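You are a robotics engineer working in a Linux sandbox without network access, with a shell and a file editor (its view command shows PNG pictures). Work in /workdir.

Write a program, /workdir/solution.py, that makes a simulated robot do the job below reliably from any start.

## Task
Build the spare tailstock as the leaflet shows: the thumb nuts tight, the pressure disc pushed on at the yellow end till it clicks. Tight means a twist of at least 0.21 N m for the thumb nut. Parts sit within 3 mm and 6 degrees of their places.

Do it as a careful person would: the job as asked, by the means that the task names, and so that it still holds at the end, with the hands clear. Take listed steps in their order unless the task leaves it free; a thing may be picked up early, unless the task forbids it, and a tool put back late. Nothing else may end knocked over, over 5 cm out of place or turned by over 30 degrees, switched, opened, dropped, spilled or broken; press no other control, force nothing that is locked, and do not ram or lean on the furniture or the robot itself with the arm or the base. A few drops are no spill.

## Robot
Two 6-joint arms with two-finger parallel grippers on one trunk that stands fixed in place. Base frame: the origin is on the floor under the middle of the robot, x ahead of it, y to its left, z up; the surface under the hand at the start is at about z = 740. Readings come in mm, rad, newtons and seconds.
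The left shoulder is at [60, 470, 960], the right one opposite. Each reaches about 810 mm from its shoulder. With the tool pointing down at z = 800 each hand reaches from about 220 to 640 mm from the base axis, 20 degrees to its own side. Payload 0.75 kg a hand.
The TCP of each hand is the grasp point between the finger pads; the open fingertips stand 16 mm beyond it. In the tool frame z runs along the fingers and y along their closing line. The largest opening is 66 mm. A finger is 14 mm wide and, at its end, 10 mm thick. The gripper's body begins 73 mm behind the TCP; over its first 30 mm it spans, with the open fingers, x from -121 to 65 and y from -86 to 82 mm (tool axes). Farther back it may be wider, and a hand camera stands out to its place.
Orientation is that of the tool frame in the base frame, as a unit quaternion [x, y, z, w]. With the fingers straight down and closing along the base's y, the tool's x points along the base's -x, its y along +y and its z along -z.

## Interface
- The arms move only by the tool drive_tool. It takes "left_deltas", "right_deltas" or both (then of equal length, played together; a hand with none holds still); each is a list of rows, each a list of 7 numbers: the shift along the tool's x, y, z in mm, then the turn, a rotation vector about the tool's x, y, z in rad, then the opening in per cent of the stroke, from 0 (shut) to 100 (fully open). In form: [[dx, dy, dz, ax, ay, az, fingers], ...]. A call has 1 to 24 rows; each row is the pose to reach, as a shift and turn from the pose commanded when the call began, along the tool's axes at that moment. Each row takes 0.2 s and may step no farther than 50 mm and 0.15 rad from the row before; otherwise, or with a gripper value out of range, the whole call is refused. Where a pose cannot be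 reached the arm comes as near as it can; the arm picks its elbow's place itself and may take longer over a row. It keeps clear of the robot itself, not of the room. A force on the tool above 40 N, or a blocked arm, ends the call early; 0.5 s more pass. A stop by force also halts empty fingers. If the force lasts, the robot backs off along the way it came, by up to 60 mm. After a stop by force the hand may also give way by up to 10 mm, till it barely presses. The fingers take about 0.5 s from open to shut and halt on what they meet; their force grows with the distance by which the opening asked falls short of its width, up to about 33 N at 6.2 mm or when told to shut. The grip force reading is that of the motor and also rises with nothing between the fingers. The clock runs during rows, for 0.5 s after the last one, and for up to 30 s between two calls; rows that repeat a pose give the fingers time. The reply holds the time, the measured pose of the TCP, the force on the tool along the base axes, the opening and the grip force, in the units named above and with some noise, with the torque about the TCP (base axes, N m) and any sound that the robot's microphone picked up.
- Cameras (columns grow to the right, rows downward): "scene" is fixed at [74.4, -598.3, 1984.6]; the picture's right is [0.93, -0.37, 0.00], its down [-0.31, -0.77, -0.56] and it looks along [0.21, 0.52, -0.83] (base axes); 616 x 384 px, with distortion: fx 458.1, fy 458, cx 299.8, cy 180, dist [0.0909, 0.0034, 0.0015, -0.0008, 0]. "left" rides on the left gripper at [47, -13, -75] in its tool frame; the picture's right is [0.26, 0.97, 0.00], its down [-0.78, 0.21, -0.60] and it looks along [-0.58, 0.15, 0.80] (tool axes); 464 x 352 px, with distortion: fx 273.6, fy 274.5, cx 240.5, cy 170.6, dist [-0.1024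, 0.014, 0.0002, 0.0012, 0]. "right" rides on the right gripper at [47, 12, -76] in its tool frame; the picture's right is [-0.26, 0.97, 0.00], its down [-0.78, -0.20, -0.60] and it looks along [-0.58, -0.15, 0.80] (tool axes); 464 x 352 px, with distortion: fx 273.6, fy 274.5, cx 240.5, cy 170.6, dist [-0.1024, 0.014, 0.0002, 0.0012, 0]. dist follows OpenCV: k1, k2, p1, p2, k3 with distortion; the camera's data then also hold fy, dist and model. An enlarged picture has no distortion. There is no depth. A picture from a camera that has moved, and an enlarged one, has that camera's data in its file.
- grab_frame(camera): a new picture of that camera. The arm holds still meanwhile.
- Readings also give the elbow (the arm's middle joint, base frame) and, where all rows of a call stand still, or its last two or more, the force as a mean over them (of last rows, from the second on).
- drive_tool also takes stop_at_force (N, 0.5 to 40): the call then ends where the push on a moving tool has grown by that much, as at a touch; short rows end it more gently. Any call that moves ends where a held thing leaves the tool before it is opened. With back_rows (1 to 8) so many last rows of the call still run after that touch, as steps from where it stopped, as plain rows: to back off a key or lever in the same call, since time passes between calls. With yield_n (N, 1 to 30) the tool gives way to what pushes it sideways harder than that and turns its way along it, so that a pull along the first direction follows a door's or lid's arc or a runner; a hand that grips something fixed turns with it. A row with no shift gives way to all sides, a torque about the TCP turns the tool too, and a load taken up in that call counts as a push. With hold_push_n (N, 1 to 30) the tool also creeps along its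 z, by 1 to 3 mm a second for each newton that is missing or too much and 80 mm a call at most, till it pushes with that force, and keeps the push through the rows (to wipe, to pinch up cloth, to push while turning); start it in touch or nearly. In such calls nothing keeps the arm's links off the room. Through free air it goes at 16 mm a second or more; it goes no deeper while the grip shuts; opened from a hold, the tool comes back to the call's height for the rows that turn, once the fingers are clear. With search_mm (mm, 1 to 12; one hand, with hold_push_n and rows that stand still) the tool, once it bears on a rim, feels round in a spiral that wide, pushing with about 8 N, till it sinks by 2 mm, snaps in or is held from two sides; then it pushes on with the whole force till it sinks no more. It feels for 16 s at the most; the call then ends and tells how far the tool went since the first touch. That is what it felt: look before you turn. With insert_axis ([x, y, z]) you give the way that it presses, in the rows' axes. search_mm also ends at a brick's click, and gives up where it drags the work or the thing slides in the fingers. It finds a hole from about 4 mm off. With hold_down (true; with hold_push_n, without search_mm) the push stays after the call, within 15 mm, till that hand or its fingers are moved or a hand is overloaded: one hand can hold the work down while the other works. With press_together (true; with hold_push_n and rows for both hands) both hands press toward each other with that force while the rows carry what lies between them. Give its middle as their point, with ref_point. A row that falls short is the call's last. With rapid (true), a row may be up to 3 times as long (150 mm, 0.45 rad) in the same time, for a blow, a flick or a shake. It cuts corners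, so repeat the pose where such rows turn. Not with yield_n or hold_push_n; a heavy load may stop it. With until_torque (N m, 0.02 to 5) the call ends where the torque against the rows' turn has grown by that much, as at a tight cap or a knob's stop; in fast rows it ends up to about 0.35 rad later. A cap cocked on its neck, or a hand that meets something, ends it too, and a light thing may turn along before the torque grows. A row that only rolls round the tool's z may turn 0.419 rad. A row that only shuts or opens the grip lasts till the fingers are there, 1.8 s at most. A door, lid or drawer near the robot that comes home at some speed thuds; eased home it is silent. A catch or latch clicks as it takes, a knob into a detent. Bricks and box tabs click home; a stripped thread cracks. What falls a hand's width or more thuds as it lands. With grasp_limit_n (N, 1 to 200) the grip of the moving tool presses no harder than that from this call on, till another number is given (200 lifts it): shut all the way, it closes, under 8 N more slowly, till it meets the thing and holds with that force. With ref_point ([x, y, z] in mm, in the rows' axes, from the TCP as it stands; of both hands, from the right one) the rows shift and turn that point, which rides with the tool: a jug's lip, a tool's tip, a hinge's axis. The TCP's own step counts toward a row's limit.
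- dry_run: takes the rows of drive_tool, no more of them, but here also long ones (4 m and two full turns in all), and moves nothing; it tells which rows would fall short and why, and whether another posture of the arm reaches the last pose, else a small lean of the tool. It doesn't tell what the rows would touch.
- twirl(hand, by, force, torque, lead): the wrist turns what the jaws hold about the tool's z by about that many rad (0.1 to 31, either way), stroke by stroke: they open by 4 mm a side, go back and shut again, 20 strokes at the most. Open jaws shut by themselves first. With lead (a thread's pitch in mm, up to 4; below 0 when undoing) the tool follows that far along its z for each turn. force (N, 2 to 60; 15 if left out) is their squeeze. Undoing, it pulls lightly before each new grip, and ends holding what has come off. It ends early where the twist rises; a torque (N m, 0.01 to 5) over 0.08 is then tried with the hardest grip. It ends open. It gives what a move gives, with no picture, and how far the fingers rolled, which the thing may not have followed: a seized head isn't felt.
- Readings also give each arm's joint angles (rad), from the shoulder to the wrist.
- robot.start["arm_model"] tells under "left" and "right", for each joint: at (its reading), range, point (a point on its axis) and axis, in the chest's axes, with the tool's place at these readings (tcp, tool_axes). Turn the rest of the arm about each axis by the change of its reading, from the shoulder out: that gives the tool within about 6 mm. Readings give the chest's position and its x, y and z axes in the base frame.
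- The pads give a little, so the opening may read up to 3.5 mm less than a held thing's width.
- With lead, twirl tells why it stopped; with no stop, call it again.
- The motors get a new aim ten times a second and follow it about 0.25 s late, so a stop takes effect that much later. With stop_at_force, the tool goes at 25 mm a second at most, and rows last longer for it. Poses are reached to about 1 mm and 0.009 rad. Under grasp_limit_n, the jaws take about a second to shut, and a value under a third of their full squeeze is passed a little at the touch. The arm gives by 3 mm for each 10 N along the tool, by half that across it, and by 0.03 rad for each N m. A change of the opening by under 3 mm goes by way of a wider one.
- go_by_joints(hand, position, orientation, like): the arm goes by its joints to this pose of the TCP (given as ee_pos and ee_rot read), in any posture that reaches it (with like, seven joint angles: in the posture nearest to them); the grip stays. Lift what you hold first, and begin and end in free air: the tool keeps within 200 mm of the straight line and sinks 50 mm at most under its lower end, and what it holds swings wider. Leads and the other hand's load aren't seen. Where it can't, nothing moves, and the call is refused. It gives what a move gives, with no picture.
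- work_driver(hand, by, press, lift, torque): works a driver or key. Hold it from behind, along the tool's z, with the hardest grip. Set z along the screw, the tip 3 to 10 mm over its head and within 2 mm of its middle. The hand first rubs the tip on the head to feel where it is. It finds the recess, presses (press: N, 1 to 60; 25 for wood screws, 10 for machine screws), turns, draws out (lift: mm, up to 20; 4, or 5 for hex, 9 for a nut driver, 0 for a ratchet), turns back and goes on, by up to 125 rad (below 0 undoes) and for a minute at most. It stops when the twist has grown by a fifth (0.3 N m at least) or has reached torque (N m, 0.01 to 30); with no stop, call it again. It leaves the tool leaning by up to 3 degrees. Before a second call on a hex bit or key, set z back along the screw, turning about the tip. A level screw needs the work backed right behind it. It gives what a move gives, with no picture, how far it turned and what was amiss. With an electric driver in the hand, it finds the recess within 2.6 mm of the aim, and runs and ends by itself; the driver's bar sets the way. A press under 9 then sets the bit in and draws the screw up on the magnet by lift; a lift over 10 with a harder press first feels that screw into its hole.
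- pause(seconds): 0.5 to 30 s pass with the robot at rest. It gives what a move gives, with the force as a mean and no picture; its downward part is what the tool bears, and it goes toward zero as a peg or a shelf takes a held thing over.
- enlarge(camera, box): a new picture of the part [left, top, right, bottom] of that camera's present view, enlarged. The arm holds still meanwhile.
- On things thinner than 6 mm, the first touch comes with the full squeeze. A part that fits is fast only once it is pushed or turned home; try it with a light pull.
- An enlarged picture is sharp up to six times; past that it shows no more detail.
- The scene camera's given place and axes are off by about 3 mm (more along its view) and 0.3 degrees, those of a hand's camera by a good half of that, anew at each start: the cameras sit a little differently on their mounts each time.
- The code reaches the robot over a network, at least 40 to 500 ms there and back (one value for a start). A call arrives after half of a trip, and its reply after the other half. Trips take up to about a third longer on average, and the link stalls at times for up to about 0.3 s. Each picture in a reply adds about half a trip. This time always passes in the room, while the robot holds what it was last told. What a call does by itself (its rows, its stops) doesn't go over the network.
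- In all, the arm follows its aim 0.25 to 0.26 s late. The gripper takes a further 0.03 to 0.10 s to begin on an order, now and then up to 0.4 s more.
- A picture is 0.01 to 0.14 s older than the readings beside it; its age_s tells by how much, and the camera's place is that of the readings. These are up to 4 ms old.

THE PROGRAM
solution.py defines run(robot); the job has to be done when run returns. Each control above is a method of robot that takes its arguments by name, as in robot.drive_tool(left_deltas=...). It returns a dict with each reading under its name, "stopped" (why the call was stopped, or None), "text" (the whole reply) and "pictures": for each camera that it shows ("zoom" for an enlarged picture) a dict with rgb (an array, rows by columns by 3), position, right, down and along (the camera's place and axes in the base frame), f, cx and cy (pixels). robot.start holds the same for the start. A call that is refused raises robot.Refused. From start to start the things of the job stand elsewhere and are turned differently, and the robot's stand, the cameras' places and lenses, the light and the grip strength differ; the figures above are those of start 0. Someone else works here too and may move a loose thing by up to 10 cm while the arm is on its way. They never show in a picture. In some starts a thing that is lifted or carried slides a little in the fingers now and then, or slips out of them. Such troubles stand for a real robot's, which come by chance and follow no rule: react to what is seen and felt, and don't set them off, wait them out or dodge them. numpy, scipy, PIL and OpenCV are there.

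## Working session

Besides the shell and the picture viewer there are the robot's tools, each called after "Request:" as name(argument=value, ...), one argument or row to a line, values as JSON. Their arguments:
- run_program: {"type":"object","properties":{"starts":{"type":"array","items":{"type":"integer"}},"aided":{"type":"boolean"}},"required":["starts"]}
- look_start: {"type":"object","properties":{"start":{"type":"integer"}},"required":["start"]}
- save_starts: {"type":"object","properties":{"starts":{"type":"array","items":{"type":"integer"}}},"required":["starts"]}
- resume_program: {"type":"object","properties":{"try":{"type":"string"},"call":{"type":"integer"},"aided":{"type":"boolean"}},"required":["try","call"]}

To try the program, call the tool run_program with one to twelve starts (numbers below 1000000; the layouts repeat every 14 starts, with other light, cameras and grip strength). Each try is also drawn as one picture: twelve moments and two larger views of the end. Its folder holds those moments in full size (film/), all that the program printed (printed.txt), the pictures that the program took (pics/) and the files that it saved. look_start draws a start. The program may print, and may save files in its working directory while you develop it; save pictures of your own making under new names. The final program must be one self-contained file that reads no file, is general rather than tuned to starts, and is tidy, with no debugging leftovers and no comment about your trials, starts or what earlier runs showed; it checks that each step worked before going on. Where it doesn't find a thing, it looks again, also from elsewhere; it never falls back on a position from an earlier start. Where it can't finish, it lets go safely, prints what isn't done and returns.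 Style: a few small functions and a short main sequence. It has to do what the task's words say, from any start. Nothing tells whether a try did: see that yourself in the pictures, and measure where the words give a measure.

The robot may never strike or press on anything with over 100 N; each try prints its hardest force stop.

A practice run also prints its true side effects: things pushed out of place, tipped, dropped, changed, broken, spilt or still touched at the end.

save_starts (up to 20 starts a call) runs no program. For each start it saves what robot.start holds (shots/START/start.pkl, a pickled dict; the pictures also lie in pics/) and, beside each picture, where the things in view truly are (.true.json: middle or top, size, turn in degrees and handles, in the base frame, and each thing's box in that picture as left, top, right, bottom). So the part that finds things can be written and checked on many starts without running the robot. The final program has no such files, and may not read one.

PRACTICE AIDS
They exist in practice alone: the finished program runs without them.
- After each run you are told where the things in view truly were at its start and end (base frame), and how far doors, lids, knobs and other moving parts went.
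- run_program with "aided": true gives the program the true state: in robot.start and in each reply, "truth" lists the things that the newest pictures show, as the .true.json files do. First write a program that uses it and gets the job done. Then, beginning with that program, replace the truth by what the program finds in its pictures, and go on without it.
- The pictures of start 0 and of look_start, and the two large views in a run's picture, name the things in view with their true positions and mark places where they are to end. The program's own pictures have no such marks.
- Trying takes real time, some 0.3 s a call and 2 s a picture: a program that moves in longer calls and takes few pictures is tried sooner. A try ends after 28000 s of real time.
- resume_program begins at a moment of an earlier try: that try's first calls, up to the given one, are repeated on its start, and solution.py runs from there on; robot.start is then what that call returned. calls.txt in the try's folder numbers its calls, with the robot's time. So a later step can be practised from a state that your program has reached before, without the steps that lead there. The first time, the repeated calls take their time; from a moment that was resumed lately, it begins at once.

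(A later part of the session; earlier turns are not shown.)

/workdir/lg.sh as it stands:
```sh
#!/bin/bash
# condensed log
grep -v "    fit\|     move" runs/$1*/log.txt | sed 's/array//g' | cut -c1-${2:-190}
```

```bash
cd /workdir; ./lg.sh 015_start0 150 | grep -v inspect; sed -n '/taken True/,$p' runs/015_start2/log.txt | cut -c1-190 | head -48
```

```text
[15 18s] survey pla[440 143] spi[578 190] nut[ 347 -123] blo[500 366] blo[307 202] cap[ 485 -253] cap[605 -77] she[345 343] she[382 574]F she[ 456 -19
[30 76s] ===== 0 a block real 86 errors [-0.3  0.2 -0.5  0.1  0.5 -2.6] [-0.7 -0.3 -0.1  1.3  2.   0.5]
[32 80s] take block left at [500. 370. 761.] tool z [ 0. -0. -1.] cost 2.1 relay None
[40 92s]   taken True width 28.0 of 28
[51 109s]   depth 60.400000000000006 short 59.1 [-10.9, 10.4, -5.3] None
[52 112s]   depth -1.5 short 0.7 [-4.6, 3.3, -0.7] None
[55 115s] seated a block [-1.   0.9  0.5] [-0.1 -0.  -0.1]
[55 115s] ===== 1 a block real 129 errors [-0.4  0.2 -0.4  0.1  0.6 -2.9] [-0.7 -0.5  0.3  1.5  1.9  0.2]
[59 128s] take block left at [302. 206. 761.] tool z [-0.  0. -1.] cost 2.1 relay None
[69 143s]   taken True width 27.6 of 28
[79 159s]   depth 60.400000000000006 short 60.8 [-11.0, 7.9, -4.2] None
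[80 162s]   depth -1.5 short 2.4 [-10.0, 8.7, -1.8] None
[83 165s] seated a block [1.2 0.6 0.9] [-0.  -0.7  0.2]
[83 165s] ===== 2 a lower shell real 175 errors [-0.5 -0.1  0.   0.1  0.3 -3.2] [-0.7 -0.5  0.3  1.5  1.8  0. ]
[85 171s] take shell left at [343. 348. 750.] tool z [ 0. -0. -1.] cost 2.0 relay None
[97 191s]   taken True width 36.9 of 37.2
[107 206s]   depth 19.8 short 18.1 [-11.0, 10.2, -3.3] None
[108 208s]   depth -1.5 short 1.6 [-15.0, 13.9, -0.2] None
[111 211s] seated a lower shell [-0.6  1.   1.3] [-0.2 -0.3 -0. ]
[111 211s] ===== 3 a lower shell real 226 errors [-0.4 -0.1  0.   0.1  0.2 -3.2] [-0.7 -0.5  0.3  1.5  1.9  0.1]
[115 223s] take shell left at [381. 577. 750.] tool z [-0.  0. -1.] cost 2.0 relay None
[125 239s]   taken True width 37.1 of 37.2
[133 256s]   depth 19.8 short 23.8 [1.6, -2.1, 2.6] None
[134 274s] TEXT drive_tool ['the left tool went since the first touch: [-2.0, 0.3, -0.6]']
[134 274s]   sought 21.6 [ 3.74 -1.19 21.57 -0.02 -0.03  0.01]
[141 282s]   depth 19.8 short 18.9 [4.9, -4.7, -1.4] None
[142 284s]   depth -1.5 short 1.3 [0.7, -1.2, 1.4] None
[145 288s] seated a lower shell [0.1 1.1 1.3] [0.3 0.2 0.2]
[145 288s] ===== 4 the spindle real 316 errors [-0.5 -0.   0.1  0.2  0.2 -3.2] [-0.7 -0.5  0.2  1.5  1.9  0.1]
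[149 295s] take spindle left at [580. 237. 773.] tool z [ 0.34 -0.02 -0.94] cost 2.2 relay None
[158 309s]   taken True width 19.3 of 20
[160 320s] TEXT drive_tool ['left hand out of reach, approached as far as the arm can: row 22 (row 22: joint 2 at its end (1 is at the shoulder); shor
[163 323s] TEXT drive_tool ['left hand out of reach, approached as far as the arm can: row 6 (row 6: joint 2 at its end (1 is at the shoulder); short 
[164 324s] TEXT drive_tool ['left hand out of reach, approached as far as the arm can: row 3 (row 3: joint 2 at its end (1 is at the shoulder); short 
[165 326s] STOPPED drive_tool stopped in row 6 (left hand): the force on the tool passed its limit at 40 N (the readings are from after the stop); the
[165 326s] TEXT drive_tool ['stops so far: 1, the hardest at 40 N', 'stopped in row 6 (left hand): the force on the tool passed its limit at 40 N (the
[167 327s] TEXT drive_tool ['left hand out of reach, approached as far as the arm can: row 1 (row 1: joint 2 at its end (1 is at the shoulder); short 
[168 330s] TEXT drive_tool ['left hand out of reach, approached as far as the arm can: row 11 (row 11: joint 2 at its end (1 is at the shoulder); shor
[169 332s] TEXT drive_tool ['the left forearm leant on something, up to 27 N', 'stops so far: 1, the hardest at 40 N']
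[170 333s] TEXT drive_tool ['left hand out of reach, approached as far as the arm can: row 1 (row 1: joint 2 at its end (1 is at the shoulder); short 
[171 335s] TEXT drive_tool ['left hand out of reach, approached as far as the arm can: row 5 (row 5: joint 2, 5 at its end (1 is at the shoulder); sho
[172 336s] TEXT drive_tool ['the left forearm leant on something, up to 28 N', 'stops so far: 1, the hardest at 40 N']
[173 337s] TEXT drive_tool ['left hand out of reach, approached as far as the arm can: row 1 (row 1: joint 2 at its end (1 is at the shoulder); short 
[174 338s] TEXT drive_tool ['left hand out of reach, approached as far as the arm can: row 4 (row 4: joint 2, 5 at its end (1 is at the shoulder); sho
[175 339s] TEXT drive_tool ['the left forearm leant on something, up to 30 N', 'stops so far: 1, the hardest at 40 N']
[176 340s] TEXT drive_tool ['left hand out of reach, approached as far as the arm can: row 1 (row 1: joint 2, 5 at its end (1 is at the shoulder); sho
[177 341s] TEXT drive_tool ['left hand out of reach, approached as far as the arm can: row 2 (row 2: joint 2, 5 at its end (1 is at the shoulder); sho
[178 342s] TEXT drive_tool ['the left forearm leant on something, up to 22 N', 'stops so far: 1, the hardest at 40 N']
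[179 343s] TEXT drive_tool ['left hand out of reach, approached as far as the arm can: row 1 (row 1: joint 2, 5 at its end (1 is at the shoulder); sho
[180 344s] TEXT drive_tool ['left hand out of reach, approached as far as the arm can: row 2 (row 2: joint 2, 5 at its end (1 is at the shoulder); sho
[181 344s] TEXT drive_tool ['left hand out of reach, approached as far as the arm can: row 1 (row 1: joint 2, 5 at its end (1 is at the shoulder); sho
[181 344s]   depth 9.0 short 196.6 [5.5, -1.5, 4.0] None
[182 357s] TEXT drive_tool ['left hand out of reach, approached as far as the arm can: row 2, 3 (row 2: joint 2, 5 at its end (1 is at the shoulder); 
[182 357s]   sought 196.5 [-13.5  -52.55 196.46   0.38  -0.01   0.24]
[183 358s] TEXT drive_tool ['left hand out of reach, approached as far as the arm can: row 1 (row 1: joint 2, 5 at its end (1 is at the shoulder); sho
[184 359s] TEXT drive_tool ['the left forearm leant on something, up to 23 N', 'stops so far: 1, the hardest at 40 N']
[186 360s] TEXT drive_tool ['left hand out of reach, approached as far as the arm can: row 1 (row 1: joint 2, 5 at its end (1 is at the shoulder); sho
[187 361s] TEXT drive_tool ['left hand out of reach, approached as far as the arm can: row 2 (row 2: joint 2, 5 at its end (1 is at the shoulder); sho
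[188 362s] TEXT drive_tool ['the left forearm leant on something, up to 20 N', 'stops so far: 1, the hardest at 40 N']
[189 363s] TEXT drive_tool ['left hand out of reach, approached as far as the arm can: row 1 (row 1: joint 2, 5 at its end (1 is at the shoulder); sho
[190 364s] TEXT drive_tool ['left hand out of reach, approached as far as the arm can: row 2 (row 2: joint 2, 5 at its end (1 is at the shoulder); sho
[191 365s] TEXT drive_tool ['the left forearm leant on something, up to 17 N', 'stops so far: 1, the hardest at 40 N']
[192 366s] TEXT drive_tool ['left hand out of reach, approached as far as the arm can: row 1 (row 1: joint 2, 5 at its end (1 is at the shoulder); sho
[193 367s] TEXT drive_tool ['left hand out of reach, approached as far as the arm can: row 2 (row 2: joint 2, 5 at its end (1 is at the shoulder); sho
[194 368s] TEXT drive_tool ['the left forearm leant on something, up to 13 N', 'stops so far: 1, the hardest at 40 N']
[195 369s] TEXT drive_tool ['left hand out of reach, approached as far as the arm can: row 1 (row 1: joint 2, 5 at its end (1 is at the shoulder); sho
[196 370s] TEXT drive_tool ['left hand out of reach, approached as far as the arm can: row 2 (row 2: joint 2, 5 at its end (1 is at the shoulder); sho
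[197 370s] TEXT drive_tool ['left hand out of reach, approached as far as the arm can: row 1 (row 1: joint 2, 5 at its end (1 is at the shoulder); sho
[198 371s] TEXT drive_tool ['left hand out of reach, approached as far as the arm can: row 1 (row 1: joint 2, 5 at its end (1 is at the shoulder); sho
[199 372s] TEXT drive_tool ['left hand out of reach, approached as far as the arm can: row 1 (row 1: joint 2, 5 at its end (1 is at the shoulder); sho
[200 373s] TEXT drive_tool ['left hand out of reach, approached as far as the arm can: row 1 (row 1: joint 2, 5 at its end (1 is at the shoulder); sho
[200 373s]   depth 9.0 short 193.8 [16.2, -10.9, -7.2] None
[201 386s] TEXT drive_tool ['left hand out of reach, approached as far as the arm can: row 1, 2, 3 (row 1: joint 2, 5 at its end (1 is at the shoulder
[201 386s]   sought 194.5 [-18.74 -60.42 194.52   0.37   0.01   0.2 ]
[202 386s] TEXT drive_tool ['left hand out of reach, approached as far as the arm can: row 1 (row 1: joint 2, 5 at its end (1 is at the shoulder); sho
[203 388s] TEXT drive_tool ['the left forearm leant on something, up to 11 N', 'stops so far: 1, the hardest at 40 N']
[205 389s] TEXT drive_tool ['left hand out of reach, approached as far as the arm can: row 1 (row 1: joint 2, 5 at its end (1 is at the shoulder); sho
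[206 390s] TEXT drive_tool ['left hand out of reach, approached as far as the arm can: row 2 (row 2: joint 2, 5 at its end (1 is at the shoulder); sho
[207 390s] TEXT drive_tool ['left hand out of reach, approached as far as the arm can: row 1 (row 1: joint 2, 5 at its end (1 is at the shoulder); sho
[208 391s] TEXT drive_tool ['left hand out of reach, approached as far as the arm can: row 1 (row 1: joint 2, 5 at its end (1 is at the shoulder); sho
[209 392s] TEXT drive_tool ['left hand out of reach, approached as far as the arm can: row 1 (row 1: joint 2, 5 at its end (1 is at the shoulder); sho
[210 393s] TEXT drive_tool ['the left forearm leant on something, up to 15 N', 'stops so far: 1, the hardest at 40 N']
[211 394s] TEXT drive_tool ['left hand out of reach, approached as far as the arm can: row 1 (row 1: joint 2, 5 at its end (1 is at the shoulder); sho
[212 395s] TEXT drive_tool ['left hand out of reach, approached as far as the arm can: row 2 (row 2: joint 2, 5 at its end (1 is at the shoulder); sho
[213 396s] TEXT drive_tool ['left hand out of reach, approached as far as the arm can: row 1 (row 1: joint 2, 5 at its end (1 is at the shoulder); sho
[214 397s] TEXT drive_tool ['left hand out of reach, approached as far as the arm can: row 1 (row 1: joint 2, 5 at its end (1 is at the shoulder); sho
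[215 397s] TEXT drive_tool ['left hand out of reach, approached as far as the arm can: row 1 (row 1: joint 2, 5 at its end (1 is at the shoulder); sho
[216 398s] TEXT drive_tool ['the left forearm leant on something, up to 13 N', 'stops so far: 1, the hardest at 40 N']
[217 399s] TEXT drive_tool ['left hand out of reach, approached as far as the arm can: row 1 (row 1: joint 2, 5 at its end (1 is at the shoulder); sho
[218 400s] TEXT drive_tool ['left hand out of reach, approached as far as the arm can: row 2 (row 2: joint 2, 5 at its end (1 is at the shoulder); sho
[219 401s] TEXT drive_tool ['left hand out of reach, approached as far as the arm can: row 1 (row 1: joint 2, 5 at its end (1 is at the shoulder); sho
[219 401s]   depth 9.0 short 197.0 [6.1, -4.1, -3.3] None
[220 414s] TEXT drive_tool ['left hand out of reach, approached as far as the arm can: row 1, 2, 3 (row 1: joint 2, 5 at its end (1 is at the shoulder
[220 414s]   sought 195.1 [-19.04 -62.95 195.09   0.36   0.02   0.19]
[221 414s] TEXT drive_tool ['left hand out of reach, approached as far as the arm can: row 1 (row 1: joint 2, 5 at its end (1 is at the shoulder); sho
[222 416s] TEXT drive_tool ['the left forearm leant on something, up to 4 N', 'stops so far: 1, the hardest at 40 N']
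[224 417s] TEXT drive_tool ['left hand out of reach, approached as far as the arm can: row 1 (row 1: joint 2, 5 at its end (1 is at the shoulder); sho
[225 418s] TEXT drive_tool ['left hand out of reach, approached as far as the arm can: row 2 (row 2: joint 2, 5 at its end (1 is at the shoulder); sho
[226 418s] TEXT drive_tool ['left hand out of reach, approached as far as the arm can: row 1 (row 1: joint 2, 5 at its end (1 is at the shoulder); sho
[227 419s] TEXT drive_tool ['left hand out of reach, approached as far as the arm can: row 1 (row 1: joint 2, 5 at its end (1 is at the shoulder); sho
[228 420s] TEXT drive_tool ['left hand out of reach, approached as far as the arm can: row 1 (row 1: joint 2, 5 at its end (1 is at the shoulder); sho
[229 421s] TEXT drive_tool ['left hand out of reach, approached as far as the arm can: row 1 (row 1: joint 2, 5 at its end (1 is at the shoulder); sho
[230 422s] TEXT drive_tool ['left hand out of reach, approached as far as the arm can: row 1 (row 1: joint 2, 5 at its end (1 is at the shoulder); sho
[231 423s] TEXT drive_tool ['left hand out of reach, approached as far as the arm can: row 1 (row 1: joint 2, 5 at its end (1 is at the shoulder); sho
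[232 424s] TEXT drive_tool ['left hand out of reach, approached as far as the arm can: row 1 (row 1: joint 2, 5 at its end (1 is at the shoulder); sho
[233 424s] TEXT drive_tool ['left hand out of reach, approached as far as the arm can: row 1 (row 1: joint 2, 5 at its end (1 is at the shoulder); sho
[234 425s] TEXT drive_tool ['left hand out of reach, approached as far as the arm can: row 1 (row 1: joint 2, 5 at its end (1 is at the shoulder); sho
[235 426s] TEXT drive_tool ['the left forearm leant on something, up to 7 N', 'stops so far: 1, the hardest at 40 N']
[236 427s] TEXT drive_tool ['left hand out of reach, approached as far as the arm can: row 1 (row 1: joint 2, 5 at its end (1 is at the shoulder); sho
[237 428s] TEXT drive_tool ['left hand out of reach, approached as far as the arm can: row 2 (row 2: joint 2, 5 at its end (1 is at the shoulder); sho
[238 429s] TEXT drive_tool ['left hand out of reach, approached as far as the arm can: row 1 (row 1: joint 2, 5 at its end (1 is at the shoulder); sho
[238 429s]   depth 9.0 short 196.7 [7.5, -5.9, -4.8] None
[239 441s] TEXT drive_tool ['left hand out of reach, approached as far as the arm can: row 1, 2, 3 (row 1: joint 2, 5 at its end (1 is at the shoulder
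[239 441s]   sought 194.3 [-19.74 -64.4  194.29   0.36   0.03   0.19]
[239 441s] Not done: not mounted
[239 441s] real time 480
[45 103s]   taken True width 28.0 of 28
[47 112s]       move l 34 by [-169.2  -91.3  110.8] miss [ 0.6  0.7 -0.8] dq [  -91   250  -881  -918  1355 -2943] mq [ 0 -1  4  5 -2  0] F [-17.6, 15.2, -5.8] R 600
[48 112s]     fit plate 0.82/77 moved [-1.44 -0.21 -0.68] 0.2
[48 112s]     fit block* 0.82/254 moved [-0.47  0.1   0.38] 0.2
[49 115s]       move l 7 by [-31.6 -39.  -32.6] miss [ 0.9  1.1 -2.6] dq [-82  58  -7 -24 -80 -54] mq [ 1  8 -7  5  4 -4] F [-13.0, 13.4, -4.6] R 600
[50 119s]       move l 14 by [  0.4  -2.3 -14.1] miss [ 1.5 -0.   3.9] dq [  0  20   6  -1 -29  15] mq [  0   1 -17   3  10  -2] F [-17.8, 18.3, -3.5] R 600
[51 119s]     fit plate 0.84/23 moved [0.77 0.18 0.95] 0.1
[51 119s]     fit block* 0.82/260 moved [-0.05  0.02  0.02] 0.1
[53 127s]       move l 28 by [-0.5 -0.2 -8.4] miss [ 0.4  0.2 -0.2] dq [  0   6  16   0 -18   6] mq [ 0 -7 13  3 -9  6] F [-14.4, 15.3, -3.9] R 601
[55 134s]       move l 28 by [-0.4 -0.2  0.2] miss [ 1.2 -1.   4.7] dq [  0   6 -12  -3   9  -5] mq [ 0 -5 -8  0  3 -2] F [-18.2, 18.7, -2.6] R 601
[57 142s]       move l 27 by [-1.2  1.  -4.7] miss [ 1.   0.  -2.6] dq [ 0  4  8  0 -2  2] mq [  0  13 -18   3   6  -6] F [-6.7, 6.2, -3.3] R 601
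[59 149s]       move l 28 by [-1.  -0.   2.5] miss [ 1.3 -1.2 -0.4] dq [  0 -12  18  -3  -5   6] mq [  0   9 -18   0   3  -2] F [-14.4, 14.5, -4.7] R 601
[61 156s]       move l 27 by [-0.9  0.7 -7.6] miss [-0.2  0.3 -7.9] dq [  0   4  18   1 -15   7] mq [  0   8  12   2 -16   3] F [17.5, -18.2, -6.8] R 601
[61 156s]   depth 60.400000000000006 short 45.2 [17.5, -18.2, -6.8] None
[62 160s] TEXT drive_tool ['left hand out of reach, approached as far as the arm can: row 17 (row 17: joint 2 at its end (1 is at the shoulder); short by 4.0 mm and 0.0 rad)']
[62 160s]       move l 17 by [  1.1  -1.2 -44.6] miss [ 6.  -3.2 35.4] dq [  0  79 -11   6 -65  31] mq [  5 -85  43  -3  -5 -20] F [13.1, -10.2, 30.9] R 601
[62 160s]   depth -1.5 short 35.9 [13.1, -10.2, 30.9] None
[63 177s] TEXT drive_tool ['left hand out of reach, approached as far as the arm can: row 3 (row 3: joint 2 at its end (1 is at the shoulder); short by 0.0 mm and 0.0 rad)', 'the left tool w
[63 177s]   sought 37.1 [-66.32  75.12  37.07  -0.03  -0.05   0.09]
[64 178s] STOPPED drive_tool stopped in row 1 (left hand): the force on the tool passed its limit at 40 N (the readings are from after the stop); the commanded pose is now the measured one
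[64 178s] TEXT drive_tool ['stops so far: 1, the hardest at 40 N', 'stopped in row 1 (left hand): the force on the tool passed its limit at 40 N (the readings are from after the stop); the c
[64 178s]       move l 14 by [-7.1  3.8 29.3] miss [  7.   -3.8 -27.6] dq [ -10   55 -194   -2  209    0] mq [  10  -59  197    3 -208    2] F [-20.8, 19.7, -1.8] R 601
[65 178s]     fit plate 0.84/89 moved [-0.73 -1.84  1.74] 0.3
[65 178s]     fit block* 0.83/255 moved [-0.12  0.01  0.  ] 0.1
[66 184s] TEXT drive_tool ['stops so far: 1, the hardest at 40 N']
[67 186s] TEXT drive_tool ['stops so far: 1, the hardest at 40 N']
[67 186s]       move l 27 by [-7.7  1.8 24.5] miss [ 0.2  1.  -6.4] dq [ -11   65 -197   -3  200    3] mq [  0  16 -10   5   2  -4] F [-14.6, 15.4, -3.6] R 601
[68 191s] TEXT drive_tool ['stops so far: 1, the hardest at 40 N']
[69 193s] TEXT drive_tool ['stops so far: 1, the hardest at 40 N']
[69 193s]       move l 28 by [ 0.1 -0.5  5.8] miss [-0.6  1.3 -2.7] dq [  1 -15  10  -4  -2   3] mq [ 3  1 10 -5 -3  4] F [-11.6, 11.4, -5.6] R 601
[70 198s] TEXT drive_tool ['stops so far: 1, the hardest at 40 N']
[71 200s] TEXT drive_tool ['stops so far: 1, the hardest at 40 N']
[71 200s]       move l 28 by [ 0.6 -1.3  2.7] miss [ 0.5 -0.2  0.1] dq [ -2  -1 -10   5   2  -3] mq [ 1  0 -1  0 -2  2] F [11.3, -11.1, -2.5] R 601
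[72 206s] TEXT drive_tool ['stops so far: 1, the hardest at 40 N']
[73 208s] TEXT drive_tool ['stops so far: 1, the hardest at 40 N']
[73 208s]       move l 28 by [-0.5  0.3 -0.2] miss [-0.   0.3 -0.1] dq [ 0  0  0  0  1 -1] mq [1 0 1 0 0 0] F [7.7, -6.7, -1.6] R 601
[74 213s] TEXT drive_tool ['stops so far: 1, the hardest at 40 N']
[75 215s] TEXT drive_tool ['stops so far: 1, the hardest at 40 N']
[75 215s]       move l 28 by [ 0.4 -0.8 -7.8] miss [-1.9  2.4 -7.4] dq [  0  13  -1   2 -12   5] mq [ 0  9 12  0 -2  3] F [16.9, -17.4, -5.3] R 601
[75 215s]   depth 60.400000000000006 short 45.6 [16.9, -17.4, -5.3] None
[76 220s] TEXT drive_tool ['stops so far: 1, the hardest at 40 N']
[76 220s]       move l 18 by [  2.8  -3.3 -45. ] miss [ 6.2 -5.3 35.6] dq [  0  78 -11   8 -78  30] mq [  5 -77  27 -11  -2 -24] F [11.8, -9.6, 22.6] R 601
[76 220s]   depth -1.5 short 36.1 [11.8, -9.6, 22.6] None
[77 237s] TEXT drive_tool ['left hand out of reach, approached as far as the arm can: row 3 (row 3: joint 2 at its end (1 is at the shoulder); short by 0.0 mm and 0.0 rad)', 'the left tool w
[77 237s]   sought 36.4 [-66.45  73.43  36.4   -0.01  -0.03   0.03]
[78 241s] TEXT drive_tool ['stops so far: 1, the hardest at 40 N']
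[78 241s]       move l 14 by [-7.5  6.2 30. ] miss [-16.7  -4.  -24.1] dq [ -2 -44   0  -9  82   1] mq [-26  33  27  -7 -17  12] F [15.2, -16.8, -5.2] R 601
[79 241s]     fit plate 0.00/0 moved [0. 0. 0.] 0.0
```

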